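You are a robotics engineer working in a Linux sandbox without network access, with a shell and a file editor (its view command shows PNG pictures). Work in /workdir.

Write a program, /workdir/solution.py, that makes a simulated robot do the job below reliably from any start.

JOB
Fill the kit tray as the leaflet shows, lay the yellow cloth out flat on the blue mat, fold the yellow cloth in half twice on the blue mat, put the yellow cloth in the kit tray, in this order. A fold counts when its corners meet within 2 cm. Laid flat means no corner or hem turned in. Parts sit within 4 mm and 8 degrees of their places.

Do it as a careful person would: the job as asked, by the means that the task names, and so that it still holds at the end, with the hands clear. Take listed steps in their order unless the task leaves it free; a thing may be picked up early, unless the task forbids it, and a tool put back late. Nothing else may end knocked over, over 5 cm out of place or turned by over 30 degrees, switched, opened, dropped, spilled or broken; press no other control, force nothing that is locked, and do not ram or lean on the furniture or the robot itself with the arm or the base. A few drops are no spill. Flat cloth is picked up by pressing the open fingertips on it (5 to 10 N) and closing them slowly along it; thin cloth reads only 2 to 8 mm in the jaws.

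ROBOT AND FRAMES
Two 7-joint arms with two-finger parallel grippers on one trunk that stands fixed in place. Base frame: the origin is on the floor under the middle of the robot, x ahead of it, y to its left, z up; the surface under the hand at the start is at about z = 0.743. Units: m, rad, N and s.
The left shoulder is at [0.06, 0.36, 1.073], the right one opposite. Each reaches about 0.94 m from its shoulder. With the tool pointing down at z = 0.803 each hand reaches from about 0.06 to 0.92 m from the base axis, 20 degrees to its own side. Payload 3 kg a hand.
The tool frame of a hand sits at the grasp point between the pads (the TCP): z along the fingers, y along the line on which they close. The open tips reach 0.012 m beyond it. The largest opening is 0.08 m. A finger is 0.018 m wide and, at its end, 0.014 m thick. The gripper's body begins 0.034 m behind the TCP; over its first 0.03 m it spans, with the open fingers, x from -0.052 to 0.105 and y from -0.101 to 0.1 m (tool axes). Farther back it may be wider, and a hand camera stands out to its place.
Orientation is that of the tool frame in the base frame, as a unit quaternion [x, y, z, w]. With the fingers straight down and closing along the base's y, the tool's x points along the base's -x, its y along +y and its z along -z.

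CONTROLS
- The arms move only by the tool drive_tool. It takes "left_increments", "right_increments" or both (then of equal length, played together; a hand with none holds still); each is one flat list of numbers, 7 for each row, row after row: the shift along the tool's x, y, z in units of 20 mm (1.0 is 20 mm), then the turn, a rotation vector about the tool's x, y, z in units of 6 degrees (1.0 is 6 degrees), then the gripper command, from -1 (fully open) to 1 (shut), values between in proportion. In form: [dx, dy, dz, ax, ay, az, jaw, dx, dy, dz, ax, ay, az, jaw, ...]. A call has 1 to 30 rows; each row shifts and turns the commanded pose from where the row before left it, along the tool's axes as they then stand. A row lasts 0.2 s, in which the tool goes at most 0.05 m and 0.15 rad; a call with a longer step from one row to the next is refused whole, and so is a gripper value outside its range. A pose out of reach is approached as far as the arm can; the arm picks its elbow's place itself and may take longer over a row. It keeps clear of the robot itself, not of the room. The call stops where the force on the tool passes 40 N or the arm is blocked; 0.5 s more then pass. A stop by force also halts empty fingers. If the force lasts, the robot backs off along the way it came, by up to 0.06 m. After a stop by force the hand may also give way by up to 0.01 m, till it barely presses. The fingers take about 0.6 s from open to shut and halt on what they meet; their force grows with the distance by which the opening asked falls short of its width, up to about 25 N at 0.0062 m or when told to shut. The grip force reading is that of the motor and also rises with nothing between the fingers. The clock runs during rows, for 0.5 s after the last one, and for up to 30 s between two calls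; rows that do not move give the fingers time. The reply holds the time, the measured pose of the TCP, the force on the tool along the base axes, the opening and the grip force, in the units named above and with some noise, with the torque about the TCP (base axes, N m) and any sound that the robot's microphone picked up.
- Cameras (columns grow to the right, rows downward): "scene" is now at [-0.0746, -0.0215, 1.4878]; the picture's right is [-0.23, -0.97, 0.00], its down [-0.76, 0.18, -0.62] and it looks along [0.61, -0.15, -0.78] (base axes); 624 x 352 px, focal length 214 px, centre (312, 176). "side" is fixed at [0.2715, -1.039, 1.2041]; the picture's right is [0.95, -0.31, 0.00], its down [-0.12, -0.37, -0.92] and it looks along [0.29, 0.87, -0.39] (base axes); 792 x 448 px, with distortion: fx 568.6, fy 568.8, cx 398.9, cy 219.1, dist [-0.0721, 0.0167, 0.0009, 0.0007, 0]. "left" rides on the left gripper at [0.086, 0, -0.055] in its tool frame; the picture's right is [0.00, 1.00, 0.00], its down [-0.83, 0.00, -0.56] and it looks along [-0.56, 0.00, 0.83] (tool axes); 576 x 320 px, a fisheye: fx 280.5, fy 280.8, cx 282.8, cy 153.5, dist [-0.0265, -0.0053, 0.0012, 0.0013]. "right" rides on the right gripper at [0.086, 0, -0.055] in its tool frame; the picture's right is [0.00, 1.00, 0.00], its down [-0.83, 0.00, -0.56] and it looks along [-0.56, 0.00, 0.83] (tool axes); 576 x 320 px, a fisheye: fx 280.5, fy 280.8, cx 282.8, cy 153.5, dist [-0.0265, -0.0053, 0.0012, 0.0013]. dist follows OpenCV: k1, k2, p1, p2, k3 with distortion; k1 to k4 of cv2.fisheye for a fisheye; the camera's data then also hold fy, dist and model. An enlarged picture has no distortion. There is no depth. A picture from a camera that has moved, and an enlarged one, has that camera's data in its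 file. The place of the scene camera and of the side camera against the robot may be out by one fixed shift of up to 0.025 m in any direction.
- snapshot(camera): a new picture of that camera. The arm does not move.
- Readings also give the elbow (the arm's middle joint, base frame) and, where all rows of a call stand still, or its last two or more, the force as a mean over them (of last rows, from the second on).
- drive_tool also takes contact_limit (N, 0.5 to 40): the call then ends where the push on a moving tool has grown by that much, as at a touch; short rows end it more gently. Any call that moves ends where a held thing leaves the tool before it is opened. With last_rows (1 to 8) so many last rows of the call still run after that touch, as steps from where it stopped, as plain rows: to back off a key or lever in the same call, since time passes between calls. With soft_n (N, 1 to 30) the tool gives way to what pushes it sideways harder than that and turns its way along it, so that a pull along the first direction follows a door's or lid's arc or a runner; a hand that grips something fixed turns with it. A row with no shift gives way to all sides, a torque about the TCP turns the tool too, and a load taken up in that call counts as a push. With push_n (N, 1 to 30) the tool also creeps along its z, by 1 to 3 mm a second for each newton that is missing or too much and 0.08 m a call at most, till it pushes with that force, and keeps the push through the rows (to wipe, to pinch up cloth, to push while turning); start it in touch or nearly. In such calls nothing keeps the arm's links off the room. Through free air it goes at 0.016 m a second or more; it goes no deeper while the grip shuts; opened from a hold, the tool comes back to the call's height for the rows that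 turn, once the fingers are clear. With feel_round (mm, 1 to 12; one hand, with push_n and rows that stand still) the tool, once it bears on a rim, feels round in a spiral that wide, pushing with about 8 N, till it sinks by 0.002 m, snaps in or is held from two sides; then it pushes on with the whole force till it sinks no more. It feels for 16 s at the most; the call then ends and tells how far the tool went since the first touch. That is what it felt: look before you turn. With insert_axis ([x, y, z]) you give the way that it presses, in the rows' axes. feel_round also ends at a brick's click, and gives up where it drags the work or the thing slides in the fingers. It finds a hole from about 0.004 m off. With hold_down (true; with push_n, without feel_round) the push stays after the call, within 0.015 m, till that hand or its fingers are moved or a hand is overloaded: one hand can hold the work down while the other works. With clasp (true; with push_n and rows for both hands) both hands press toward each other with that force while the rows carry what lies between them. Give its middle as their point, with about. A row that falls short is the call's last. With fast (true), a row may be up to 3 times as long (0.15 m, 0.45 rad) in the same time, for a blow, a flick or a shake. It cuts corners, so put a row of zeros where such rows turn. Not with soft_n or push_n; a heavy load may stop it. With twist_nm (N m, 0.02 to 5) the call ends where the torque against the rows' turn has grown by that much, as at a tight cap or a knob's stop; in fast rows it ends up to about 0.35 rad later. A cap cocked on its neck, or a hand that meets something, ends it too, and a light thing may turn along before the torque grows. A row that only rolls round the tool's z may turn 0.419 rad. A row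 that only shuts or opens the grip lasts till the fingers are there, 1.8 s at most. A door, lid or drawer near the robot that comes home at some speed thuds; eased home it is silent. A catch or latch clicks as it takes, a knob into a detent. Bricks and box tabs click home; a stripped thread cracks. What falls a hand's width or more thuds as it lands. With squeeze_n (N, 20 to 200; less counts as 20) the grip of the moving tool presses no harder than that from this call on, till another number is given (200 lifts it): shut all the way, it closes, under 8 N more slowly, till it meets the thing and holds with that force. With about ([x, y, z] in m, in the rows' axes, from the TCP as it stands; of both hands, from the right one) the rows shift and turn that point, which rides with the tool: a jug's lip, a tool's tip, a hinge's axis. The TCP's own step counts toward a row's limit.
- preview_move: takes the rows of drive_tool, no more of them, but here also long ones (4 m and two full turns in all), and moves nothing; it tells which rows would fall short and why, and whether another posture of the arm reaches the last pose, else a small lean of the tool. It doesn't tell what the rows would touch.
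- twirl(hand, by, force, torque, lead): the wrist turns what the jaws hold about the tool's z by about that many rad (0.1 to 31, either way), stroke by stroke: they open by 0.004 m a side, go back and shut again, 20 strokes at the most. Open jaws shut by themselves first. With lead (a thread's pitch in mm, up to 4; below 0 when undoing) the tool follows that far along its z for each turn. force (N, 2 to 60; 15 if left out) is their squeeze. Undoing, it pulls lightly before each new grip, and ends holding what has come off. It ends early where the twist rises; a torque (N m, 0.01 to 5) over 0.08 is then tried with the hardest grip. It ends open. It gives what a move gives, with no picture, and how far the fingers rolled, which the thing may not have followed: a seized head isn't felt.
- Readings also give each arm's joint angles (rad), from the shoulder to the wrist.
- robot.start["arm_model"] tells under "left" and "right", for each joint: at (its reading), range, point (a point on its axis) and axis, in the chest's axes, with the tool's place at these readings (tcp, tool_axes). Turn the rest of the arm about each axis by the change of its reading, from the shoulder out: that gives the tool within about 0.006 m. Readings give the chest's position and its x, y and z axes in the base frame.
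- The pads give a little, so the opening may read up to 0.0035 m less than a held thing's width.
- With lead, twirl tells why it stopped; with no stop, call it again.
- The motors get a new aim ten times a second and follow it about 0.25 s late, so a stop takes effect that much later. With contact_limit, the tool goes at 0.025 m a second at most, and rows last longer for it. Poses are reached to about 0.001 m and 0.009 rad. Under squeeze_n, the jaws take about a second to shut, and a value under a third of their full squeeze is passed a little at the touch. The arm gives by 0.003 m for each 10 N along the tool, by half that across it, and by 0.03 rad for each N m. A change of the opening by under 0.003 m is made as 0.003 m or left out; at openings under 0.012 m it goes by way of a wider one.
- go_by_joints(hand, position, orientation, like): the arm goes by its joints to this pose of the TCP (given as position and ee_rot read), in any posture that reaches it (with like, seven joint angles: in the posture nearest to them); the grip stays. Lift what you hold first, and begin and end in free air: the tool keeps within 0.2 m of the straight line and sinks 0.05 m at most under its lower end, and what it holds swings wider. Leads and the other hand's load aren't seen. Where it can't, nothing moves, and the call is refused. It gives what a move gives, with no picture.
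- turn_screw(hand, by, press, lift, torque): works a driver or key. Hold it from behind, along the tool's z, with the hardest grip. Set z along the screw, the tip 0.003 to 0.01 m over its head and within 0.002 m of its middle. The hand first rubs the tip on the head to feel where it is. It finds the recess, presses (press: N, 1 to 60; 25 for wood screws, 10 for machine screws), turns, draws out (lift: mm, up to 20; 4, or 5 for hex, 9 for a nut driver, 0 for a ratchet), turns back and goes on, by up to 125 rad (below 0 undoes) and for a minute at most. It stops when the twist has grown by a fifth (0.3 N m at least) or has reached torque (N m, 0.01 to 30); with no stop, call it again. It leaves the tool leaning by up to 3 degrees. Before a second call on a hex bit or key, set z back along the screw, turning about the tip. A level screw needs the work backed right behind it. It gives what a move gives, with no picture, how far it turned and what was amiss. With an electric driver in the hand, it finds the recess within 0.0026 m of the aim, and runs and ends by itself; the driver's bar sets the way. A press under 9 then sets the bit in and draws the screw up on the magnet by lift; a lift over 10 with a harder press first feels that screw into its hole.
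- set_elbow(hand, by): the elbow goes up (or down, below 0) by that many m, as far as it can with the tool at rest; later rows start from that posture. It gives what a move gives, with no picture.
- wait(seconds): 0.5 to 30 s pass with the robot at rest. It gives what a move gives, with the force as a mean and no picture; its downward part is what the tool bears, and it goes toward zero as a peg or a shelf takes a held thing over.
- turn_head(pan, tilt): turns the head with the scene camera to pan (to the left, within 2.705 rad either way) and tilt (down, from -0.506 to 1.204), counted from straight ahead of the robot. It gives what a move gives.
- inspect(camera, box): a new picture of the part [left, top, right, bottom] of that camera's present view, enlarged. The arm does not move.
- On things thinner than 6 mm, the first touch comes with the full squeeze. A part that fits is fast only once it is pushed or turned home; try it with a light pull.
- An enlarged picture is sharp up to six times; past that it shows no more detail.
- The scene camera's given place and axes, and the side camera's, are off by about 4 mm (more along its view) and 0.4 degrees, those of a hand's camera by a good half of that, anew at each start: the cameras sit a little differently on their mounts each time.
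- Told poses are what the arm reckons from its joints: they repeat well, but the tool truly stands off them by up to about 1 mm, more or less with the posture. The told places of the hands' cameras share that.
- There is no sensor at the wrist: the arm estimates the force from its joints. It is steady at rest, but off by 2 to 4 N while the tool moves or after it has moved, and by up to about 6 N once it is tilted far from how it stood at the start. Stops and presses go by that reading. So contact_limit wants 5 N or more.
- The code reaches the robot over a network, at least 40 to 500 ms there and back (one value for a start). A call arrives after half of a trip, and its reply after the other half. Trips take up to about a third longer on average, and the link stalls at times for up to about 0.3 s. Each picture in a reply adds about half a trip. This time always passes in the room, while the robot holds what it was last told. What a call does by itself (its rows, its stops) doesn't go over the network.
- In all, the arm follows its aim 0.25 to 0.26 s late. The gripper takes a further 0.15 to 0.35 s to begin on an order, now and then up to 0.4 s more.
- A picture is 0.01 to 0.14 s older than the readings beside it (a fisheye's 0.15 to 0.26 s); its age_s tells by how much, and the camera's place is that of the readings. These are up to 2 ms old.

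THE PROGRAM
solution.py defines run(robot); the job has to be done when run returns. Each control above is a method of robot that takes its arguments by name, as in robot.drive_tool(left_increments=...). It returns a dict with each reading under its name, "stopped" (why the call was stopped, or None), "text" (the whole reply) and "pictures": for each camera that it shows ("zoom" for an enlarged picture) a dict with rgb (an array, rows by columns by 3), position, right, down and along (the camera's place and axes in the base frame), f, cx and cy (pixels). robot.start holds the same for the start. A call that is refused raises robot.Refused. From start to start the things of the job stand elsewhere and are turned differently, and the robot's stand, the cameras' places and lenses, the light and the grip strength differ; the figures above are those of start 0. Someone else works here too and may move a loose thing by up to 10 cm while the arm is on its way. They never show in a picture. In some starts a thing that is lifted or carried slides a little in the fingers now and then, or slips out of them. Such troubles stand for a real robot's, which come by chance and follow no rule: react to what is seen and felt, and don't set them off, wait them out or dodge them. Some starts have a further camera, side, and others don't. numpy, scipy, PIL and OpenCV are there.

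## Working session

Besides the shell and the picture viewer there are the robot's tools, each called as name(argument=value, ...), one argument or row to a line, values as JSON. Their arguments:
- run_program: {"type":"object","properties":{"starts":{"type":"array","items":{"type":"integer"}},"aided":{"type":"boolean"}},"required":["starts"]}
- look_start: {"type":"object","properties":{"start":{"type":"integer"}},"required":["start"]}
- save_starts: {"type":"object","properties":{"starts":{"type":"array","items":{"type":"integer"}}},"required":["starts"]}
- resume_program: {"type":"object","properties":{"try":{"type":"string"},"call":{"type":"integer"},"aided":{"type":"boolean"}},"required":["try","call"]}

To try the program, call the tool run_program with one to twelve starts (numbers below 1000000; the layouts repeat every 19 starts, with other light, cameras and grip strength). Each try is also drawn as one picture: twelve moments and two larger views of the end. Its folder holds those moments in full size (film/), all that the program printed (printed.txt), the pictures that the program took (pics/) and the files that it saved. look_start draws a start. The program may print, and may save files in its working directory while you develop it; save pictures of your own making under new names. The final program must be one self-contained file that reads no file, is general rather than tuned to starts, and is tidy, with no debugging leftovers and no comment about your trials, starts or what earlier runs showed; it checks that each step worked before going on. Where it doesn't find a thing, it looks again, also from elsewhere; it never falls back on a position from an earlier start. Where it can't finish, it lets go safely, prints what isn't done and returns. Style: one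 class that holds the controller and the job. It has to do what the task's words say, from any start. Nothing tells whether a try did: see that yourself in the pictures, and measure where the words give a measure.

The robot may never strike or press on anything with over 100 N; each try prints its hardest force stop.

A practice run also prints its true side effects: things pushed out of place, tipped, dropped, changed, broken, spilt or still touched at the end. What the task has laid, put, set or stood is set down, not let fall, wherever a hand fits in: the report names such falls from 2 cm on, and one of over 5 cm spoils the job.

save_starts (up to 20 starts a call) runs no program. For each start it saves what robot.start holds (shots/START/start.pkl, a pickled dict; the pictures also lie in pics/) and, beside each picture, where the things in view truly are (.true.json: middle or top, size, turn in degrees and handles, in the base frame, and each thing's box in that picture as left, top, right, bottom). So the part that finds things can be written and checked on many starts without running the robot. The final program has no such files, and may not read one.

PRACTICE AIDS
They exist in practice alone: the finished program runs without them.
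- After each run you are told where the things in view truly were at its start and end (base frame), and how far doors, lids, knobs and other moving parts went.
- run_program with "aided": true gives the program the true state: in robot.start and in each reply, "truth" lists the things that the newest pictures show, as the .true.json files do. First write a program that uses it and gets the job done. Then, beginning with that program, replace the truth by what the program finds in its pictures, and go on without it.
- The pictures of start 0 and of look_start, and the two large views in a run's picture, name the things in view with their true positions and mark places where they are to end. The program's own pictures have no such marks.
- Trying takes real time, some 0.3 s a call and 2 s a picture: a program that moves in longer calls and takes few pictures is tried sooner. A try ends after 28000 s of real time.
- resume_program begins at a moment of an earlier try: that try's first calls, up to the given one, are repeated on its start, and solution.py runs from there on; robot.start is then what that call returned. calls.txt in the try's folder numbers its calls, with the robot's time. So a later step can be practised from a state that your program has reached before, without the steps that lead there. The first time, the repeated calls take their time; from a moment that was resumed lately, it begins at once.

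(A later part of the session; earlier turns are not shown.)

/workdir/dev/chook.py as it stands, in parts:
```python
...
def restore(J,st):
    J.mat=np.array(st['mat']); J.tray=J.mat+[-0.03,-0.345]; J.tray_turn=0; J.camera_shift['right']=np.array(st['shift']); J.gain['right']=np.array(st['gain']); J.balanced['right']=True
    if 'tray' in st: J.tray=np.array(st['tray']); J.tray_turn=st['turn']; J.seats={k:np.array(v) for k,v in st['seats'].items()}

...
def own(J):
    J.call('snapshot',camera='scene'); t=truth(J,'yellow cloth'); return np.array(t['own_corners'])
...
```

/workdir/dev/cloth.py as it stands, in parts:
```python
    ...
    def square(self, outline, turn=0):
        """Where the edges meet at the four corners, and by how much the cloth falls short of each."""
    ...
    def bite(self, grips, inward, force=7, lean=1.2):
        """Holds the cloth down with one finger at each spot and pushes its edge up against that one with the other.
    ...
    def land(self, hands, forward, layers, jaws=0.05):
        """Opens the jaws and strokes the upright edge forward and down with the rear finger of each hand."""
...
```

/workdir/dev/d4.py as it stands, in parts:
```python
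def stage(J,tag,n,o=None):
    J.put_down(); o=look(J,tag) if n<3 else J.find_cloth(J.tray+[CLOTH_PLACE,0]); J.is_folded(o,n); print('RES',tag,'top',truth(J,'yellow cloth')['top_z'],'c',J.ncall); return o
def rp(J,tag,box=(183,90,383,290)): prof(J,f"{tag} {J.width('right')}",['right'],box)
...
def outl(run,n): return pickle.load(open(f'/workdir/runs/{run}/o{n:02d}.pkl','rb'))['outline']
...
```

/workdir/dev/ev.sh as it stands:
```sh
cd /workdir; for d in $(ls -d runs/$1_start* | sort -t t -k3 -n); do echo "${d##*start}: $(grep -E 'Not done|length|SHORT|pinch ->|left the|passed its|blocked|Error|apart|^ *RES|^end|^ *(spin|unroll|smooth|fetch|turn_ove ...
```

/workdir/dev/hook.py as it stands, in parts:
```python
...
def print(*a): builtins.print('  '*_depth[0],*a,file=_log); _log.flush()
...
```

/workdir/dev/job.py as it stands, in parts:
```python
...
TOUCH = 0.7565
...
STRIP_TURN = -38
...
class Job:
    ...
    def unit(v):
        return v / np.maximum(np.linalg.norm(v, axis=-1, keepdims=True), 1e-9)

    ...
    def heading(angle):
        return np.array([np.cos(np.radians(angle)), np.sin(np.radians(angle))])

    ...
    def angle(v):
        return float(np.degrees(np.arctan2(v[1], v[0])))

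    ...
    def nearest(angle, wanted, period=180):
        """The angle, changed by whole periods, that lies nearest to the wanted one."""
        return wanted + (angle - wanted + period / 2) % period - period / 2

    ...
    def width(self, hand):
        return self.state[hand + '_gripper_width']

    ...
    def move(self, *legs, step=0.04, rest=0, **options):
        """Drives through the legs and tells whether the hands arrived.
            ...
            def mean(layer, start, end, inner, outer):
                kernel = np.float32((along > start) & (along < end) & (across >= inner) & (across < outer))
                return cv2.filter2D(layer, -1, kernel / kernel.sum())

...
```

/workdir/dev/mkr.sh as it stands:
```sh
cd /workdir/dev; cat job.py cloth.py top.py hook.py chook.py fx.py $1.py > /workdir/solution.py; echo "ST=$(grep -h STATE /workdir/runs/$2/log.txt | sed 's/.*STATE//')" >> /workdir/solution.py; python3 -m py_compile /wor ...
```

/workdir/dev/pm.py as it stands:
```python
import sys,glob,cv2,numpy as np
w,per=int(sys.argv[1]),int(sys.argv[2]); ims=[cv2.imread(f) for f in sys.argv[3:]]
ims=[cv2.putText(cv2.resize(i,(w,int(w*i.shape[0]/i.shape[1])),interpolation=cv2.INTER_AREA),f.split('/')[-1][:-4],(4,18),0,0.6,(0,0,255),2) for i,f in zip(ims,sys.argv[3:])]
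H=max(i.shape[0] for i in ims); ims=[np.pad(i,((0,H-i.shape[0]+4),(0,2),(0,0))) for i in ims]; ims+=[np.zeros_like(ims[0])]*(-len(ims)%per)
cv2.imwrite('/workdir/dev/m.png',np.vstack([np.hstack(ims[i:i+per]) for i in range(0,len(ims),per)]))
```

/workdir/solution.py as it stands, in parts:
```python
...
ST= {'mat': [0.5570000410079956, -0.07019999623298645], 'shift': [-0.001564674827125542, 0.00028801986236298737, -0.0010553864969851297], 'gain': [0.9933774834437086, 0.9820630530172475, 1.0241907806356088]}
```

```bash
cd /workdir; for s in 77 78 79 80 81 82 83 84 85 86 87 88; do echo "== $s"; grep -hE "^ *(DBG|RES f[12]|arch|CORNERS 3)" runs/144_start$s/log.txt | sed -E 's/ +/ /g; s/\. / /g; s/\.\]/]/g' | cut -c1-130; done 2>/dev/null | head -170
```

```text
== 77
 RES f1 F [251, 255] c 146
 DBG up fwd [18 14 7 -2] side [-154 -146 139 142] z [33 50 33 32] gap 297 [0.0019, 0.0019]
 DBG down fwd [-127 -109 -124 -131] side [-156 -151 140 142] z [0 2 0 0] gap 298 [0.0019, 0.0019]
 RES f1 T [6, 10] c 190
 DBG strip fwd [ 151 144 -148 -146] side [ 2 9 -2 -8] z [1 0 0 1]
 arch 0.0010000000000000009 0.015
 arch 0.0010000000000000009 0.015
 arch 0.0010000000000000009 0.014
 arch 0.0015000000000000013 0.01
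 arch 0.004937500000000001 0.024
 arch 0.010312499999999999 0.024
 DBG landed fwd [ 141 128 -137 -136] side [-27 -22 -35 -40] z [0 0 0 0] gap 278 [0.0016, 0.05]
 RES f2 F [281] c 225
 RES f1 F [6, 13] c 225
 DBG strip fwd [ 143 131 -138 -136] side [ 3 9 -3 -9] z [0 0 0 1]
 arch 0.012187499999999999 0.016
 arch 0.015312500000000001 0.014
 arch 0.015437500000000002 0.014
 arch 0.01575 0.015
 arch 0.0164375 0.024
 arch 0.0154375 0.031
 DBG landed fwd [ 125 109 -106 -103] side [-30 -24 -57 -62] z [0 0 0 1] gap 233 [0.0022, 0.05]
== 78
== 79
== 80
== 81
 DBG up fwd [14 8 -0 13] side [-148 145 147 -137] z [35 34 39 36] gap 296 [0.0021, 0.0021]
 DBG down fwd [-124 -94 -121 -127] side [-148 146 147 -140] z [ 0 -1 0 0] gap 296 [0.0021, 0.0021]
 RES f1 T [8, 27] c 177
 DBG strip fwd [ 141 150 -145 -146] side [-6 -4 19 -9] z [0 0 0 0]
 arch 0.01175 0.043
 arch 0.017 0.045
 arch 0.026499999999999996 0.043
 arch 0.0323125 0.035
 DBG shut fwd [ 113 120 -116 -109] side [-73 -71 -49 -78] z [1 2 0 0] gap 237 [0.0024, 0.0021]
 DBG up fwd [ -5 -3 -5 -18] side [-63 -48 -47 -78] z [47 12 30 47] gap 34 [0.0024, 0.0021]
 DBG down fwd [-111 -139 -126 -107] side [-77 -58 -56 -89] z [4 0 2 0] gap 45 [0.0024, 0.0021]
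 DBG landed fwd [-115 -141 -128 -113] side [-75 -55 -52 -87] z [4 0 2 1] gap 43 [0.0304, 0.0301]
 RES f2 F [43] c 218
 RES f1 F [12, 13] c 220
== 82
 DBG up fwd [13 3 6 18] side [-152 143 144 -146] z [34 47 32 36] gap 297 [0.0018, 0.0018]
 DBG down fwd [-131 -118 -128 -123] side [-155 143 144 -151] z [0 2 2 0] gap 298 [0.0018, 0.0021]
 RES f1 T [6, 8] c 159
 DBG strip fwd [ 150 146 -149 -148] side [-1 3 -5 3] z [0 0 2 2]
 arch 0.0136875 0.022
 arch 0.0169375 0.025
 arch 0.0205 0.021
 arch 0.02375 0.017
 DBG shut fwd [ 118 118 -123 -115] side [-72 -69 -79 -75] z [0 0 1 3] gap 241 [0.0024, 0.0028]
 DBG up fwd [ 7 -11 -14 -24] side [-69 -59 -76 -82] z [41 28 30 51] gap 33 [0.0024, 0.0028]
 DBG down fwd [ -95 -125 -126 -111] side [-87 -62 -86 -89] z [0 0 2 5] gap 39 [0.0024, 0.0028]
 DBG landed fwd [ -95 -125 -126 -113] side [-88 -62 -86 -89] z [0 0 2 5] gap 40 [0.0304, 0.0297]
 RES f2 T [40] c 203
 RES f1 F [13, 18] c 205
== 83
 DBG up fwd [ 5 -1 7 -23] side [-149 125 147 -129] z [55 33 35 37] gap 296 [0.0024, 0.0024]
 DBG down fwd [-101 -128 -130 -130] side [-161 125 152 -133] z [ 5 3 0 12] gap 314 [0.0024, 0.0024]
 RES f1 T [18, 25] c 214
 DBG strip fwd [ 130 154 -133 -151] side [ 8 18 -13 -12] z [16 5 1 0]
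 arch 0.008937500000000001 0.022
 arch 0.012625 0.02
 arch 0.0156875 0.016
 arch 0.0173125 0.01
 arch 0.013499999999999998 0.01
 arch 0.0123125 0.014
 DBG landed fwd [ 96 125 -97 -110] side [-45 -44 -65 -62] z [19 5 0 0] gap 235 [0.0018, 0.0498]
 RES f2 F [235] c 251
 RES f1 F [14, 27] c 251
== 84
 DBG up fwd [ 4 9 -5 -32] side [ 140 -146 -138 146] z [37 36 34 61] gap 295 [0.002, 0.0022]
 DBG down fwd [-123 -123 -130 -108] side [ 142 -151 -138 156] z [0 0 0 2] gap 307 [0.002, 0.0022]
 RES f1 T [12, 19] c 158
 DBG strip fwd [ 139 151 -139 -151] side [-6 -1 -4 11] z [1 0 0 2]
 arch 0.0032499999999999994 0.005
 arch 0.004812500000000001 0.007
 arch 0.0045000000000000005 0.013
 arch 0.005499999999999998 0.01
 arch 0.007375 0.01
 arch 0.009562500000000002 0.021
 DBG landed fwd [ 124 134 -117 -130] side [-42 -39 -58 -44] z [0 0 0 2] gap 264 [0.002, 0.0497]
 RES f2 F [265] c 193
 RES f1 F [9, 19] c 193
 DBG strip fwd [ 122 131 -120 -134] side [ 4 7 -12 1] z [0 0 0 2]
 arch 0.0315 0.019
 DBG shut fwd [ 96 104 -89 -94] side [-51 -48 -67 -62] z [0 0 0 1] gap 199 [0.0025, 0.0034]
 DBG up fwd [ 26 3 -6 -16] side [-61 -50 -67 -61] z [62 52 62 65] gap 42 [0.0025, 0.0034]
 DBG down fwd [-66 -99 -96 -97] side [-66 -49 -68 -66] z [0 1 0 3] gap 37 [0.0027, 0.0034]
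 DBG landed fwd [ -68 -102 -98 -101] side [-66 -50 -71 -70] z [0 1 0 1] gap 38 [0.0297, 0.0295]
 RES f2 T [37] c 229
 RES f1 F [3, 19] c 231
== 85
 DBG up fwd [ 22 -10 -10 -3] side [-136 -142 148 148] z [49 36 31 47] gap 291 [0.0115, 0.0024]
 DBG down fwd [-103 -129 -133 -110] side [-136 -142 148 139] z [ 0 19 7 10] gap 290 [0.0115, 0.0024]
 RES f1 T [16, 17] c 212
 DBG strip fwd [ 141 141 -135 -146] side [-11 7 7 -4] z [23 0 7 19]
 arch 0.022625 0.017
 DBG shut fwd [ 109 116 -109 -113] side [-70 -70 -51 -66] z [15 0 7 13] gap 228 [0.0025, 0.0034]
 DBG up fwd [ 24 -13 -18 -19] side [-72 -68 -68 -82] z [56 37 45 54] gap 44 [0.0025, 0.0034]
 DBG down fwd [ -76 -124 -124 -112] side [-56 -78 -73 -86] z [ 0 2 2 13] gap 52 [0.0027, 0.0034]
 DBG landed fwd [ -76 -124 -124 -113] side [-57 -77 -73 -86] z [ 0 2 3 13] gap 52 [0.0298, 0.0304]
 RES f2 T [52] c 248
 RES f1 F [4, 14] c 250
== 86
 DBG up fwd [ 13 -16 -1 24] side [ 144 -139 -133 134] z [36 31 32 45] gap 284 [0.0021, 0.0021]
 DBG down fwd [-130 -131 -123 -129] side [ 144 -141 -130 139] z [ 0 15 11 0] gap 285 [0.0021, 0.0021]
 RES f1 T [5, 13] c 164
 DBG strip fwd [ 144 133 -136 -141] side [-2 5 -1 -2] z [8 6 0 0]
 arch 0.0206875 0.021
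 arch 0.027375 0.016
 DBG shut fwd [ 97 89 -114 -114] side [-80 -73 -72 -74] z [7 4 0 0] gap 211 [0.0021, 0.0036]
 DBG up fwd [27 20 19 -1] side [-89 -77 -64 -80] z [65 64 43 50] gap 29 [0.0021, 0.0036]
 DBG down fwd [ -92 -104 -110 -110] side [-91 -81 -76 -93] z [ 0 0 4 12] gap 24 [0.0021, 0.0033]
 DBG landed fwd [ -93 -103 -112 -111] side [-91 -81 -77 -93] z [ 0 0 4 13] gap 24 [0.03, 0.0303]
 RES f2 T [23] c 202
 DBG shut fwd [-110 -121 -126 -126] side [-94 -84 -79 -95] z [ 0 0 2 12] gap 22 [0.0042]
 DBG up fwd [-114 -130 -130 -132] side [-56 -41 -38 -52] z [0 0 0 5] gap 24 [0.0021]
 DBG down fwd [-109 -125 -126 -125] side [-72 -58 -56 -68] z [-3 -3 -3 3] gap 23 [0.0021]
 CORNERS 3 -4 3 z3 | -7 -11 z-3 | 4 3 z-3 | 7 4 z-3
== 87
 DBG up fwd [ 0 -4 7 18] side [-151 142 150 -142] z [33 31 32 40] gap 301 [0.0022, 0.0021]
 DBG down fwd [-130 -132 -127 -128] side [-150 143 152 -146] z [0 7 0 0] gap 302 [0.0022, 0.0021]
 RES f1 T [4, 11] c 185
 DBG strip fwd [ 149 145 -152 -142] side [-1 1 2 -3] z [0 0 0 7]
 arch 0.0245 0.011
 DBG shut fwd [ 117 120 -127 -115] side [-68 -62 -58 -61] z [0 0 0 7] gap 247 [0.0029, 0.0025]
 DBG up fwd [ 29 3 -22 -4] side [-72 -6 -15 -63] z [50 9 4 49] gap 76 [0.0029, 0.0025]
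 DBG down fwd [-108 -136 -152 -113] side [-83 -17 -38 -69] z [ 8 11 1 3] gap 72 [0.0029, 0.0025]
 DBG landed fwd [-109 -139 -153 -114] side [-84 -19 -41 -69] z [ 8 11 1 3] gap 71 [0.0298, 0.0304]
 RES f2 F [70] c 220
 RES f1 F [15, 25] c 220
== 88
 DBG up fwd [ 2 5 20 5] side [ 150 142 -146 -145] z [32 32 40 34] gap 296 [0.0019, 0.0019]
 DBG down fwd [-131 -126 -128 -132] side [ 151 145 -148 -145] z [1 0 0 2] gap 300 [0.0019, 0.0019]
 RES f1 T [5, 5] c 141
 DBG strip fwd [ 146 149 -145 -150] side [-11 -8 9 10] z [3 0 0 2]
 arch 0.0345 0.011
 DBG shut fwd [ 108 112 -116 -121] side [-79 -77 -62 -62] z [3 0 0 2] gap 233 [0.0032, 0.0032]
 DBG up fwd [ 2 -8 -10 -25] side [-79 -70 -72 -76] z [49 38 41 45] gap 27 [0.0034, 0.0032]
 DBG down fwd [ -91 -108 -109 -113] side [-88 -86 -84 -89] z [0 4 5 5] gap 22 [0.0034, 0.0032]
 DBG landed fwd [ -93 -110 -111 -115] side [-89 -86 -85 -90] z [0 4 5 7] gap 21 [0.0304, 0.0302]
 RES f2 T [21] c 177
 DBG shut fwd [-106 -123 -123 -126] side [-91 -87 -87 -90] z [0 5 6 8] gap 20 [0.0038]
 DBG up fwd [-103 -119 -120 -121] side [-73 -67 -66 -69] z [0 5 6 7] gap 18 [0.0035]
 DBG down fwd [-136 -137 -136 -135] side [-62 -63 -64 -66] z [ 2 9 10 12] gap 4 [0.0037]
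 CORNERS 3 -2 -1 z12 | 0 0 z10 | 0 1 z9 | 1 0 z2
```

```bash
cd /workdir; ls runs/122_start51 | head -30; for r in $(ls runs | awk -F_ '$1>=105 && $1<=127'); do echo "== $r"; grep -hE "^ *(DBG|RES|CORNERS)" runs/$r/log.txt | sed -E 's/ +/ /g; s/\. / /g; s/\.\]/]/g' | cut -c1-120 | head -9; done 2>/dev/null | head -170
```

```text
calls.txt
film
film.png
log.txt
o01.pkl
o02.pkl
o03.pkl
o04.pkl
pics
printed.txt
s01.png
s02.png
s03.png
s04.png
solution.py
v01.png
v02.png
v03.png
v04.png
== 105_start51
 RES flat 399 -234 z0 | 388 62 z8 | 677 72 z11 | 690 -217 z11
 DBG bit [0.0018, 0.0035] 7 -142 z13 | -5 129 z23 | 245 153 z11 | 240 -140 z11
 DBG down [0.0018, 0.002] 3 -136 z20 | -3 125 z29 | 32 139 z11 | 25 -151 z11
 RES f1 T [8, 20] c 20
 CORNERS 1 0 -133 z0 | 0 141 z2 | 9 141 z4 | -11 -149 z2
 RES f1 284 25 z0 | 295 3 z2 | 14 -6 z4 | -18 -8 z2
 RES c 21
 DBG bit [0.0022] 60 -19 z23 | 66 247 z2 | 75 247 z4 | 29 -28 z20
 DBG down [0.0022] 62 26 z20 | 63 31 z2 | 71 29 z4 | 30 -25 z28
== 106_start51
 RES flat 399 -234 z0 | 388 62 z8 | 677 72 z11 | 690 -217 z11
 DBG bit [0.0022, 0.0022] -241 -157 z0 | -249 137 z8 | -2 133 z23 | 15 -134 z15
 DBG down [0.0022, 0.0022] -26 -147 z0 | -37 144 z10 | -5 137 z28 | 16 -139 z20
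 RES f1 T [19, 21] c 20
 CORNERS 1 2 -144 z0 | -3 146 z4 | -17 130 z0 | 17 -132 z22
 RES f1 top 0.766 c 20
 RES f1 -9 8 z0 | -4 3 z4 | -307 -22 z0 | -284 3 z22
 RES f1 T [19, 19] c 32
 CORNERS 1 3 -147 z0 | -4 148 z3 | -17 134 z0 | 18 -135 z22
== 107_start51
 DBG up [0.0018, 0.0018] -18 -148 z33 | -23 143 z37 | 5 146 z35 | 10 -145 z34
 DBG down [0.0018, 0.0018] -128 -151 z3 | -130 142 z11 | -129 145 z0 | -127 -148 z0
== 108_start51
 DBG up [0.002, 0.0022] -21 -148 z35 | -24 144 z38 | 6 146 z36 | 12 -145 z34
 DBG down [0.002, 0.0022] -129 -151 z4 | -130 144 z11 | -130 147 z0 | -127 -150 z0
 RES f1 T [2, 2] c 26
 CORNERS 1 -1 -149 z4 | 1 147 z11 | 0 149 z0 | 0 -147 z0
 RES f1 top 0.755 c 26
== 109_start51
 DBG bit [0.0047] -53 -23 z36 | -68 247 z11 | -69 251 z0 | -39 -26 z0
 DBG down [0.0027] -55 30 z33 | -65 35 z11 | -66 39 z0 | -6 -42 z2
 RES f2 T [100] c 17
 CORNERS 2 -10 26 z5 | -17 13 z8 | -17 17 z0 | 45 -56 z2
 RES f2 top 0.771 c 17
 DBG bit [0.0022] -51 135 z5 | -59 122 z8 | -59 126 z0 | 0 37 z2
 DBG up [0.0022] -52 107 z5 | -60 97 z9 | -59 101 z0 | 0 22 z28
 DBG down [0.0022] -58 133 z6 | -65 127 z10 | -65 133 z1 | 0 36 z3
 RES f3 T [115] c 41
== 110_start51
 DBG bit [0.0045] -13 0 z1 | -13 249 z11 | -14 253 z0 | -7 1 z5
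 DBG top [0.0025] -13 0 z86 | -12 140 z11 | -13 143 z0 | -8 1 z90
 DBG down [0.0025] -14 0 z8 | -10 39 z10 | -11 42 z0 | -8 0 z13
 RES f2 T [21] c 23
 CORNERS 2 0 6 z15 | -2 3 z1 | 0 3 z0 | 2 -14 z16
 RES f2 top 0.771 c 23
== 111_start51
 DBG up [0.002, 0.0022] 114 -98 z33 | -127 68 z37 | -110 96 z35 | 127 -73 z36
 DBG down [0.002, 0.0022] 41 -194 z0 | -193 -14 z11 | -191 -5 z0 | 39 -189 z0
 RES f1 T [4, 6] c 20
 CORNERS 1 116 -93 z0 | -116 88 z11 | -115 94 z0 | 115 -89 z0
 RES f1 top 0.757 c 20
 DBG lift [0.003, 0.0022] 55 -136 z1 | -142 20 z10 | -147 34 z0 | 65 -134 z0
== 112_start51
 DBG half [0.003] -79 -82 z2 | -63 92 z10 | -64 96 z0 | -78 -81 z0
 DBG hang [0.003] -49 -11 z63 | -47 42 z70 | -51 0 z61 | -41 -5 z61
 DBG mid [0.003] -57 0 z-1 | -50 64 z0 | -50 11 z0 | -50 5 z0
 DBG down [0.003] -92 124 z2 | -83 148 z10 | -88 122 z0 | -75 114 z0
 RES f2 F [37] c 30
 CORNERS 2 -6 -3 z2 | 0 22 z10 | -2 -5 z0 | 9 -13 z0
 RES f2 top 0.777 c 30
== 113_start51
 DBG above [0.003] 14 -113 z0 | -109 -3 z10 | -111 1 z0 | 14 -111 z0
 DBG in [0.003] 14 -113 z0 | -109 -3 z10 | -111 1 z0 | 14 -111 z0
 DBG shut [0.003, 0.0032] 43 -67 z0 | -75 36 z10 | -77 41 z0 | 43 -64 z0
 DBG level [0.003, 0.0032] -18 -76 z7 | -61 -41 z14 | -57 -46 z0 | -33 -62 z0
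 DBG up [0.003, 0.0032] -13 -72 z45 | -45 -47 z45 | -28 -60 z34 | -26 -61 z35
 DBG down [0.003, 0.0032] -128 -11 z0 | -135 -3 z12 | -141 -3 z0 | -136 2 z0
 RES f2 T [16] c 42
 CORNERS 2 3 -8 z0 | 1 0 z13 | -3 3 z0 | -2 6 z0
 RES f2 top 0.76 c 42
== 114_start51
== 115_start51
 DBG in [0.0025] 30 -145 z0 | -142 -9 z10 | -144 -6 z0 | 28 -142 z0
 DBG shut [0.0025, 0.003] 49 -96 z0 | -97 18 z11 | -102 24 z0 | 49 -93 z0
 DBG up [0.0025, 0.003] -49 -80 z74 | -52 -60 z72 | -20 -49 z57 | -21 -56 z61
 DBG down [0.0025, 0.003] -108 -36 z10 | -112 -13 z14 | -120 -2 z6 | -93 14 z1
 RES f2 F [53] c 30
 CORNERS 2 0 -29 z0 | 2 -3 z12 | -11 10 z5 | 8 23 z1
 RES f2 top 0.769 c 30
 DBG up [0.0032] -71 103 z0 | -36 103 z15 | -28 121 z4 | -20 104 z1
 DBG down [0.0035] -74 127 z1 | -41 121 z25 | -38 143 z6 | -31 131 z3
== 116_start51
 DBG in [0.0025] 37 -166 z0 | -165 -5 z11 | -167 -1 z0 | 36 -163 z0
 DBG shut [0.0025, 0.0035] 57 -116 z1 | -119 11 z10 | -125 21 z0 | 57 -114 z0
 DBG up [0.0025, 0.0035] -30 -74 z50 | -77 -41 z71 | -53 -55 z47 | -55 -60 z51
 DBG down [0.0025, 0.004] -135 -11 z0 | -128 -14 z12 | -142 -3 z0 | -135 -4 z0
 RES f2 T [14] c 31
 CORNERS 2 0 -2 z0 | 6 -3 z13 | -5 4 z1 | 0 3 z0
 RES f2 top 0.758 c 31
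== 117_start51
 DBG up [0.003] -47 104 z0 | -46 94 z13 | -40 112 z1 | -40 106 z0
 DBG down [0.0032] -69 121 z1 | -56 112 z14 | -60 133 z1 | -63 128 z1
 RES f3 T [20] c 25
 CORNERS 3 -6 -2 z1 | 4 -10 z14 | 2 9 z1 | 0 4 z1
 RES tray top 0.763 c 25
== 118_start51
 DBG before fwd [ 1 7 -7 -1] side [-3 -1 1 3] z [ 0 13 1 0] gap 14 [0.05, 0.0798]
 DBG pinched fwd [ 1 10 -7 -3] side [-3 5 -2 0] z [ 0 11 1 0] gap 19 [0.05, 0.0018]
 DBG down fwd [ -7 38 -18 -13] side [ 3 -8 2 3] z [1 7 2 1] gap 57 [0.05, 0.0018]
 DBG after fwd [ -7 34 -16 -13] side [ 3 -8 1 4] z [1 8 1 1] gap 51 [0.05, 0.0503]
 RES f3 T [50] c 24
 CORNERS 3 3 6 z1 | -8 -34 z8 | 1 15 z1 | 4 12 z1
 RES tray top 0.777 c 24
== 119_start51
 DBG before fwd [-3 -1 1 3] side [-1 -7 7 1] z [ 0 13 1 0] gap 14 [0.05, 0.0798]
 DBG pinched fwd [-4 2 0 1] side [ -0 -12 8 3] z [ 0 14 1 0] gap 20 [0.05, 0.0035]
 DBG down fwd [-20 10 6 5] side [-16 -11 15 10] z [10 17 1 1] gap 40 [0.05, 0.0035]
 DBG after fwd [-20 8 6 5] side [-15 -9 15 10] z [10 16 1 1] gap 40 [0.05, 0.0495]
 RES f3 F [39] c 29
 CORNERS 3 -15 19 z10 | -9 -8 z16 | 14 -6 z1 | 9 -5 z1
 RES tray top 0.767 c 29
== 120_start51
 DBG before fwd [ 1 7 -7 -1] side [-3 -1 1 3] z [ 0 13 1 0] gap 14 [0.05, 0.0798]
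 DBG pinched fwd [ 1 7 -7 -1] side [-3 0 1 2] z [ 0 13 1 0] gap 14 [0.05, 0.006]
 DBG up fwd [-1 9 -6 -2] side [-3 -1 1 3] z [ 0 12 1 0] gap 15 [0.05, 0.0037]
 DBG down fwd [-5 13 -5 -3] side [-4 2 2 0] z [ 1 15 2 2] gap 19 [0.05, 0.0037]
 DBG down fwd [-5 13 -6 -3] side [-4 2 2 0] z [ 1 15 2 2] gap 19 [0.05, 0.0037]
 DBG after fwd [-5 15 -5 -3] side [-4 2 2 -1] z [ 1 15 2 2] gap 21 [0.05, 0.05]
 RES f3 T [20] c 27
 CORNERS 3 -3 5 z1 | 2 -14 z15 | 2 5 z2 | 0 3 z2
 RES tray top 0.766 c 27
== 121_start51
 DBG before fwd [ 1 7 -7 -1] side [-3 -1 1 3] z [ 0 13 1 0] gap 14 [0.05, 0.0798]
 DBG pinched fwd [-1 13 -8 -3] side [-3 -1 2 2] z [ 0 13 1 0] gap 22 [0.05, 0.0025]
 DBG up fwd [ 0 11 -9 -2] side [-4 -0 3 2] z [ 0 14 1 0] gap 20 [0.05, 0.0025]
 DBG down fwd [ 1 10 -9 -3] side [-6 7 1 -3] z [ 1 14 1 1] gap 20 [0.05, 0.0025]
 DBG down fwd [ 1 10 -9 -3] side [-6 7 1 -3] z [ 1 14 1 1] gap 20 [0.05, 0.0025]
 DBG after fwd [ 2 9 -9 -3] side [-6 6 1 -3] z [ 1 14 1 1] gap 19 [0.05, 0.0498]
 RES f3 T [18] c 27
 CORNERS 3 -5 -1 z1 | 6 -9 z14 | 1 8 z1 | -2 2 z1
 RES tray top 0.764 c 27
== 122_start51
 DBG before fwd [ 1 7 -7 -1] side [-3 -1 1 3] z [ 0 13 1 0] gap 14 [0.05, 0.0798]
 DBG pinched fwd [ 1 9 -8 -2] side [-4 0 1 2] z [ 0 13 1 0] gap 17 [0.05, 0.0037]
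 DBG down fwd [-6 13 -5 -3] side [-3 1 2 0] z [ 1 15 2 2] gap 19 [0.05, 0.0037]
 DBG after fwd [-6 14 -5 -3] side [-3 1 3 -0] z [ 1 15 2 2] gap 20 [0.05, 0.0498]
 RES f3 T [20] c 23
 CORNERS 3 -3 6 z1 | 0 -14 z15 | 2 5 z2 | 0 3 z2
 RES tray top 0.767 c 23
 DBG tugging fwd [-6 14 -5 -4] side [-3 1 3 -0] z [ 1 13 3 2] gap 20 [0.05, 0.0]
 DBG tugged fwd [-6 14 -5 -4] side [-3 1 3 -1] z [ 1 14 2 2] gap 19 [0.05, 0.0]
== 123_start51
 DBG f1 fwd [ 149 -146 -149 146] side [-2 -2 3 1] z [ 0 11 0 0] gap 298 [0.0503, 0.08]
 DBG in fwd [ 136 -133 -137 133] side [-2 1 3 -1] z [ 1 11 0 0] gap 273 [0.0025, 0.0357]
 DBG shut fwd [ 116 -113 -119 116] side [-1 -1 0 1] z [ 1 11 0 0] gap 236 [0.0025, 0.0035]
 DBG up fwd [ 18 -21 0 3] side [ 3 -7 3 0] z [47 55 44 45] gap 40 [0.0025, 0.0032]
 DBG down fwd [ 5 1 -4 -2] side [-4 0 -2 5] z [ 0 12 0 0] gap 11 [0.0027, 0.0035]
 RES f2 T [10] c 32
 CORNERS 2 2 -6 z0 | 0 3 z12 | -3 1 z0 | 1 3 z0
 RES f2 top 0.758 c 32
 DBG f2 fwd [ 6 -2 -3 -1] side [-4 2 -1 3] z [ 0 12 0 0] gap 10 [0.0503, 0.0795]
== 124_start51
 RES f3 T [21] c 4
 CORNERS 3 -7 4 z1 | 5 -13 z16 | 3 6 z2 | -1 4 z2
 RES tray top 0.767 c 4
 RES f4 F [36] c 13
 CORNERS 4 -13 -2 z1 | 22 1 z43 | -3 1 z7 | -6 0 z2
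 RES sq top 0.793 c 13
 RES f4 F [34] c 22
 CORNERS 4 -12 0 z1 | 21 0 z43 | -2 0 z8 | -5 0 z2
 RES sq top 0.794 c 22
== 125_start51
 DBG before fwd [ 5 -2 -4 0] side [-5 2 -1 3] z [ 0 12 0 0] gap 10 [0.0503, 0.0795]
 DBG pinched fwd [ 5 -2 -4 0] side [-6 3 -0 3] z [ 0 12 0 0] gap 11 [0.0503, 0.005]
 DBG up fwd [ 5 -2 -4 0] side [-6 3 0 3] z [ 0 12 0 0] gap 11 [0.0503, 0.0045]
 DBG down fwd [ 3 -2 -2 1] side [-5 5 0 0] z [ 1 13 2 1] gap 11 [0.0503, 0.0045]
 DBG after fwd [ 3 -2 -2 1] side [-5 5 0 0] z [ 1 13 2 1] gap 11 [0.0503, 0.0495]
 RES f3 T [10] c 26
 CORNERS 3 -5 -2 z1 | 5 1 z13 | 0 1 z2 | 0 0 z1
```

```bash
cd /workdir; sed -n '/^def dev(J)/,$p' runs/110_start51/solution.py | tail -30; grep -n "def fold" -A28 runs/110_start51/solution.py | head -70; grep -nE "^(FOLD|ARC|NIP|STROKE)" runs/110_start51/solution.py; ls runs/110_start51 runs/105_start51; python3 dev/pm.py 380 4 runs/110_start51/s0*.png runs/110_start51/v0*.png runs/105_start51/v0*.png
```

```text
def dev(J):
    restore(J,ST); o=look(J,'f1'); cflip(J,o); o=stage(J,'f2',2)
ST= {'mat': [0.5570000410079956, -0.07019999623298645], 'shift': [-0.001564674827125542, 0.00028801986236298737, -0.0010553864969851297], 'gain': [0.9933774834437086, 0.9820630530172475, 1.0241907806356088]}
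1154:    def fold_and_stow(self, outline):
1155-        """Takes the flat cloth through both folds into the tray; a step that left it as it was is tried again."""
1156-        steps, done = (self.first_fold, self.second_fold, self.stow), 0
1157-        for _ in range(6):
1158-            steps[done](outline)
1159-            self.put_down()
1160-            outline = self.find_cloth(self.tray + [CLOTH_PLACE, 0] if done == 2 else None)
1161-            if done == 2 and self.in_tray(outline):
1162-                return self.is_folded(outline, 3)
1163-            if self.on_mat(outline) and done < 2 and self.is_folded(outline, done + 1):
1164-                done += 1
1165-            elif not (done and self.on_mat(outline) and self.is_folded(outline, done)):
1166-                break
1167-        return False
1168-
1169-    def pack_cloth(self):
1170-        if not any(self.fold_and_stow(self.lay_flat()) for _ in range(8)):
1171-            raise LookupError('the cloth did not stay folded')
1172-
1173-    # ------------------------------------------------------------------ the whole job
1174-
1175-    def check_kit(self):
1176-        """Makes sure that the parts still sit in their places."""
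1177-        self.use('right')
1178-        self.find_tray()
1179-        self.seated = [colour for colour in PARTS if self.is_seated(colour)]
1180-        if len(self.seated) < len(PARTS):
1181-            raise LookupError('not all parts sit in their places any more')
1182-
30:STROKE = ((0.005, 0), (0.02, 0.005), (0.032, 0.002))
33:ARC = ((0.09, 0.08), (0.25, 0.24), (0.5, 0.38), (0.8, 0.25), (0.96, 0.07), (1, 0.01))
runs/105_start51:
calls.txt
film
film.png
log.txt
o01.pkl
o02.pkl
o03.pkl
o04.pkl
pics
printed.txt
solution.py
v01.png
v02.png
v03.png
v04.png

runs/110_start51:
calls.txt
film
film.png
log.txt
o01.pkl
o02.pkl
pics
printed.txt
s01.png
s02.png
s03.png
s04.png
s05.png
solution.py
v01.png
v02.png
```

View /workdir/dev/m.png

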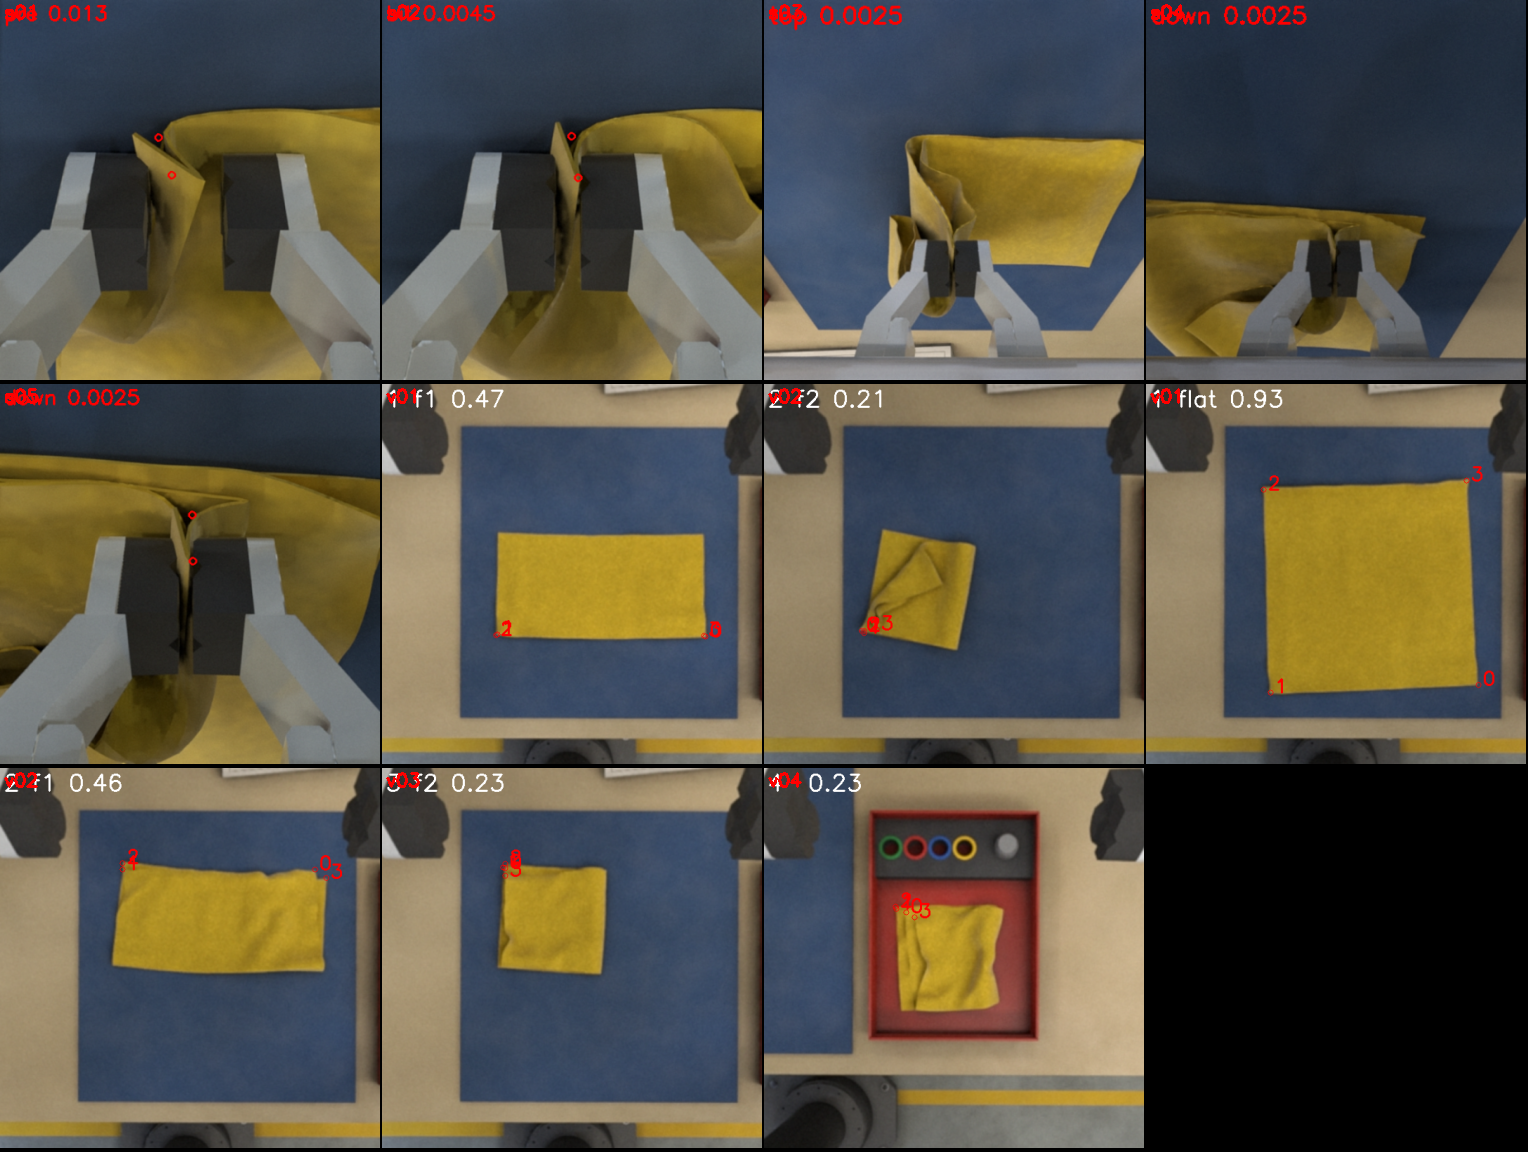

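```bash
cd /workdir; grep -hE "^ *(DBG|RES|CORNERS|pinch)" runs/105_start51/log.txt runs/106_start51/log.txt| cut -c1-150; grep -n "def fold\b" -A32 runs/105_start51/solution.py | head -90;  grep -n "def flip" -A32 runs/105_start51/solution.py | head -60; grep -n "def first_fold" -A42 runs/105_start51/solution.py | head -50; grep -nE "^(FOLD|ARC|NIP|STROKE|BITE)" runs/105_start51/solution.py; grep -n "def cflip" -A22 runs/110_start51/solution.py
```

```text
 RES flat 399 -234 z0 | 388 62 z8 | 677 72 z11 | 690 -217 z11
 pinch -> True [0.0018, 0.0035]
 DBG bit [0.0018, 0.0035] 7 -142 z13 | -5 129 z23 | 245 153 z11 | 240 -140 z11
 DBG down [0.0018, 0.002] 3 -136 z20 | -3 125 z29 | 32 139 z11 | 25 -151 z11
 RES f1 T [8, 20] c 20
 CORNERS 1 0 -133 z0 | 0 141 z2 | 9 141 z4 | -11 -149 z2
 RES f1 284 25 z0 | 295 3 z2 | 14 -6 z4 | -18 -8 z2
 RES c 21
 pinch -> True [0.0022]
 DBG bit [0.0022] 60 -19 z23 | 66 247 z2 | 75 247 z4 | 29 -28 z20
 DBG down [0.0022] 62 26 z20 | 63 31 z2 | 71 29 z4 | 30 -25 z28
 RES f2 T [16] c 37
 CORNERS 2 1 0 z7 | 2 2 z0 | 7 0 z1 | -9 0 z12
 RES f2 2 273 z7 | 3 2 z0 | -1 -1 z1 | 3 289 z12
 RES c 38
 pinch -> True [0.0057]
 DBG up [0.0055] 72 56 z7 | 76 65 z0 | 80 63 z1 | 59 51 z4
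 DBG down [0.0055] 66 90 z8 | 71 104 z4 | 74 105 z4 | 56 82 z7
 RES in tray True
 RES f3 T [30] c 56
 CORNERS 3 -1 -4 z8 | 3 9 z3 | 6 10 z3 | -8 -16 z7
 RES flat 399 -234 z0 | 388 62 z8 | 677 72 z11 | 690 -217 z11
 pinch -> True [0.0022, 0.0022]
 DBG bit [0.0022, 0.0022] -241 -157 z0 | -249 137 z8 | -2 133 z23 | 15 -134 z15
 DBG down [0.0022, 0.0022] -26 -147 z0 | -37 144 z10 | -5 137 z28 | 16 -139 z20
 RES f1 T [19, 21] c 20
 CORNERS 1 2 -144 z0 | -3 146 z4 | -17 130 z0 | 17 -132 z22
 RES f1 top 0.766 c 20
 RES f1 -9 8 z0 | -4 3 z4 | -307 -22 z0 | -284 3 z22
 RES f1 T [19, 19] c 32
 CORNERS 1 3 -147 z0 | -4 148 z3 | -17 134 z0 | 18 -135 z22
 RES cr top 0.766 c 32
 pinch -> True [0.008]
 DBG bit [0.008] -40 -34 z1 | -70 249 z4 | -82 236 z0 | -73 -24 z1
 DBG down [0.0032] -45 -27 z12 | -58 38 z5 | -61 33 z0 | -65 1 z37
 RES f2 T [11] c 48
 CORNERS 2 6 -1 z24 | 1 4 z5 | -2 0 z0 | -5 -3 z14
 RES f2 top 0.771 c 48
 RES f2 -1 330 z24 | 2 39 z5 | 12 49 z0 | -26 316 z14
 RES f2 T [12] c 58
 CORNERS 2 2 -2 z23 | 3 5 z6 | 0 0 z0 | -4 -3 z14
 RES cr2 top 0.768 c 58
 pinch -> True [0.0047]
 DBG up [0.0045] -44 70 z64 | -75 40 z0 | -81 27 z3 | -87 43 z12
 DBG down [0.0045] -51 67 z24 | -64 81 z8 | -76 67 z2 | -77 70 z16
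 RES f3 T [34] c 76
 CORNERS 3 5 -18 z37 | 8 15 z8 | -6 0 z1 | -8 2 z17
 RES tray top 0.789 c 76
 RES f3 T [33] c 83
 CORNERS 3 -3 -14 z28 | 13 14 z6 | -7 -1 z1 | -3 1 z15
 RES ir top 0.778 c 83
1101:    def flip(self, grips, ends, inward, layers):
1102-        """Takes an edge at the grips, carries it over in an arc and lays it down at the ends."""
1103-        if not self.bite(grips, inward):
1104-            return
1105-        ways = {hand: (self.aim[hand][0][:2], end - HEM * inward) for hand, end in ends.items()}
1106-        span = np.mean([np.linalg.norm(end - start) for start, end in ways.values()])
1107-        self.debug('bit')
1108-        self.move(*[{hand: dict(at=[*start + share * (end - start), TOUCH + 0.006 + rise * span], roll=0)
1109-                     for hand, (start, end) in ways.items()} for share, rise in ARC], step=0.02, rest=1)
1110-        self.debug('down')
1111-        if self.holds_cloth(*grips):
1112-            self.land(list(grips), inward, layers)
1113-
1114-    def first_fold(self, outline):
1115-        """Lays the near hem on the far one, with a hand by each corner."""
1116-        right, left = self.square(outline)[0][1:3]
1117-        along = self.unit(left - right)
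1118-        grips, inward = self.hem_grips(outline)
1119-        self.flip(grips, {'left': left - 0.026 * along, 'right': right + 0.026 * along}, inward, 2)
1120-
1121-    def second_fold(self, outline):
1122-        """Lays both layers of the strip's right end on the left end."""
1123-        near_right, far_right, far_left, near_left = self.square(outline)[0]
1124-        right, left = (near_right + far_right) / 2, (near_left + far_left) / 2
1125-        inward = self.unit(left - right)
1126-        self.use('right')
1127-        self.flip({'right': (right + BITE * inward, self.angle(inward) - 90, BITE + 0.009)}, {'right': left}, inward, 3)
1128-
1129-    def stow(self, outline):
1130-        """Pushes the folded cloth's spine up to an arch, grips that and draws it over the rim into the tray."""
1131-        self.find_tray()
1132-        near_right, far_right = self.square(outline)[0][:2]
1133-        yaw = self.angle(far_right - near_right)
1114:    def first_fold(self, outline):
1115-        """Lays the near hem on the far one, with a hand by each corner."""
1116-        right, left = self.square(outline)[0][1:3]
1117-        along = self.unit(left - right)
1118-        grips, inward = self.hem_grips(outline)
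1119-        self.flip(grips, {'left': left - 0.026 * along, 'right': right + 0.026 * along}, inward, 2)
1120-
1121-    def second_fold(self, outline):
1122-        """Lays both layers of the strip's right end on the left end."""
1123-        near_right, far_right, far_left, near_left = self.square(outline)[0]
1124-        right, left = (near_right + far_right) / 2, (near_left + far_left) / 2
1125-        inward = self.unit(left - right)
1126-        self.use('right')
1127-        self.flip({'right': (right + BITE * inward, self.angle(inward) - 90, BITE + 0.009)}, {'right': left}, inward, 3)
1128-
1129-    def stow(self, outline):
1130-        """Pushes the folded cloth's spine up to an arch, grips that and draws it over the rim into the tray."""
1131-        self.find_tray()
1132-        near_right, far_right = self.square(outline)[0][:2]
1133-        yaw = self.angle(far_right - near_right)
1134-        inward, forward = self.heading(yaw + 90), self.heading(self.tray_turn - 90)
1135-        if not self.bite({'right': ((near_right + far_right) / 2 + SIDE / 4 * inward, yaw, 0.08)}, inward, 10):
1136-            return
1137-        self.move({'right': dict(self.raised('right', TOUCH + 0.008), roll=0)}, step=0.004, rest=1)
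1138-        end = self.tray + CLOTH_PLACE * self.heading(self.tray_turn) - 0.004 * forward
1139-        if self.width('right') > 0.0027 and self.drape(['right'], end, forward, self.tray_turn - yaw, OVER_RIM):
1140-            self.land(['right'], forward, 4, 0.055)
1141-        elif self.aim['right'][0][2] < TOUCH + 0.01:
1142-            self.land(['right'], -inward, 4)
1143-
1144-    def in_tray(self, outline):
1145-        offsets = (outline - self.tray) @ np.stack([self.heading(self.tray_turn), self.heading(self.tray_turn + 90)], 1)
1146-        return bool(np.all(np.abs(offsets - [CLOTH_PLACE, 0]) < 0.108))
1147-
1148-    def fold_and_stow(self, outline):
1149-        """Takes the flat cloth through both folds into the tray; a step that left it as it was is tried again."""
1150-        steps, done = (self.first_fold, self.second_fold, self.stow), 0
1151-        for _ in range(6):
1152-            steps[done](outline)
1153-            self.put_down()
1154-            outline = self.find_cloth(self.tray + [CLOTH_PLACE, 0] if done == 2 else None)
1155-            if done == 2 and self.in_tray(outline):
1156-                return self.is_folded(outline, 3)
29:BITE, PLEAT, HEM, LAYER = 0.039, 0.046, 0.037, 0.0012
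30:STROKE = ((0.005, 0), (0.02, 0.005), (0.032, 0.002))
33:ARC = ((0.09, 0.08), (0.25, 0.24), (0.5, 0.38), (0.8, 0.25), (0.96, 0.07), (1, 0.01))
1404:def cflip(J,o,inset=0.014,bite=BITE,hem=HEM,arc=ARC):
1405-    nr,fr,fl,nl=J.square(o)[0]; right=nr+inset*J.unit(fr-nr); left=nl+inset*J.unit(fl-nl); d=J.unit(left-right); J.use('right')
1406-    if not J.bite({'right':(right+bite*d,J.angle(d)-90,bite+0.009)},d): return
1407-    start,end=J.aim['right'][0][:2],left-hem*d; span=np.linalg.norm(end-start)
1408-    legs=[{'right':dict(at=[*start+s*(end-start),TOUCH+0.006+r*span],roll=0)} for s,r in arc]
1409-    J.move(*legs[:3],step=0.02,rest=1); raw(J,'top'); _dbg(J,'top'); J.move(*legs[3:],step=0.02,rest=1); raw(J,'down'); rp(J,'down'); _dbg(J,'down')
1410-    J.land(['right'],d,3)
1411-def raw(J,tag):
1412-    pic=J.picture('right',(118,0,448,320)); im=np.ascontiguousarray(np.uint8(np.clip(pic['rgb'],0,255))[...,::-1]); im=cv2.resize(im,(400,400),interpolation=cv2.INTER_AREA)
1413-    cv2.putText(im,f"{tag} {J.width('right')}",(5,24),0,0.8,(0,0,255),2); J.ns+=1; cv2.imwrite(f's{J.ns:02d}.png',im)
1414-def dev(J):
1415-    restore(J,ST); o=look(J,'f1'); cflip(J,o); o=stage(J,'f2',2)
1416-ST= {'mat': [0.5570000410079956, -0.07019999623298645], 'shift': [-0.001564674827125542, 0.00028801986236298737, -0.0010553864969851297], 'gain': [0.9933774834437086, 0.9820630530172475, 1.0241907806356088]}
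```

```bash
cd /workdir; cat >> dev/y.py <<'E'
ARC = ((0.09, 0.08), (0.25, 0.24), (0.5, 0.38), (0.8, 0.25), (0.96, 0.07), (1, 0.01))
def order(J,f):
    k=own(J); a=k[:,:2]@f; J.ord=list(np.argsort(a)); J.k0=k[J.ord[2:],:2].mean(0); J.ff=f
def cl(J,tag,pic=False):
    k=own(J)[J.ord]; f=J.ff; D=np.linalg.norm(k[:,None]-k[None],axis=2).max(); m=J.k0
    print('DBG',tag,'fwd',np.round(1000*(k[:,:2]-m)@f),'side',np.round(1000*(k[:,:2]-m)@J.heading(J.angle(f)+90)),'z',np.round(1000*(k[:,2]-.744)),'gap3',round(1000*D),J.width('right'),'c',J.ncall)
    if pic: rp(J,tag,(153,60,413,320))
def classic(J,o,inset=0.06,bite=0.039,lean=2.5,hem=None,arc=ARC,turn=STRIP_TURN,land=True):
    nr,fr,fl,nl=J.square(o,turn)[0]; a=fr+inset*J.unit(fl-fr); b=nr+inset*J.unit(nl-nr); d=J.unit(b-a); order(J,d); cl(J,'strip')
    yaw=J.nearest(J.angle(d)-90,50); J.d=d
    if not J.bite({'right':(a+bite*d,yaw,bite+0.011)},d,7,lean): return
    cl(J,'bit',True)
    start,end=J.aim['right'][0][:2],b-(hem or bite-0.002)*d; span=np.linalg.norm(end-start)
    legs=[{'right':dict(at=[*start+s*(end-start),TOUCH+0.006+r*span],roll=0)} for s,r in arc]
    J.move(*legs[:3],step=0.02,rest=1); cl(J,'top',True); J.move(*legs[3:],step=0.02,rest=1); cl(J,'down',True)
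    if land: J.land(['right'],d,3); cl(J,'landed')
E
cp dev/y.py dev/d4.py; cat >> dev/d4.py <<'E'
def dev(J):
    restore(J,ST); o=outl('111_start51',2); classic(J,o); o=stage(J,'f2',2)
E
ls runs/111_start51; sh dev/mkr.sh d4 104_start51
```

```text
calls.txt
film
film.png
log.txt
o01.pkl
o02.pkl
pics
printed.txt
s01.png
s02.png
s03.png
s04.png
s05.png
solution.py
v01.png
v02.png
```

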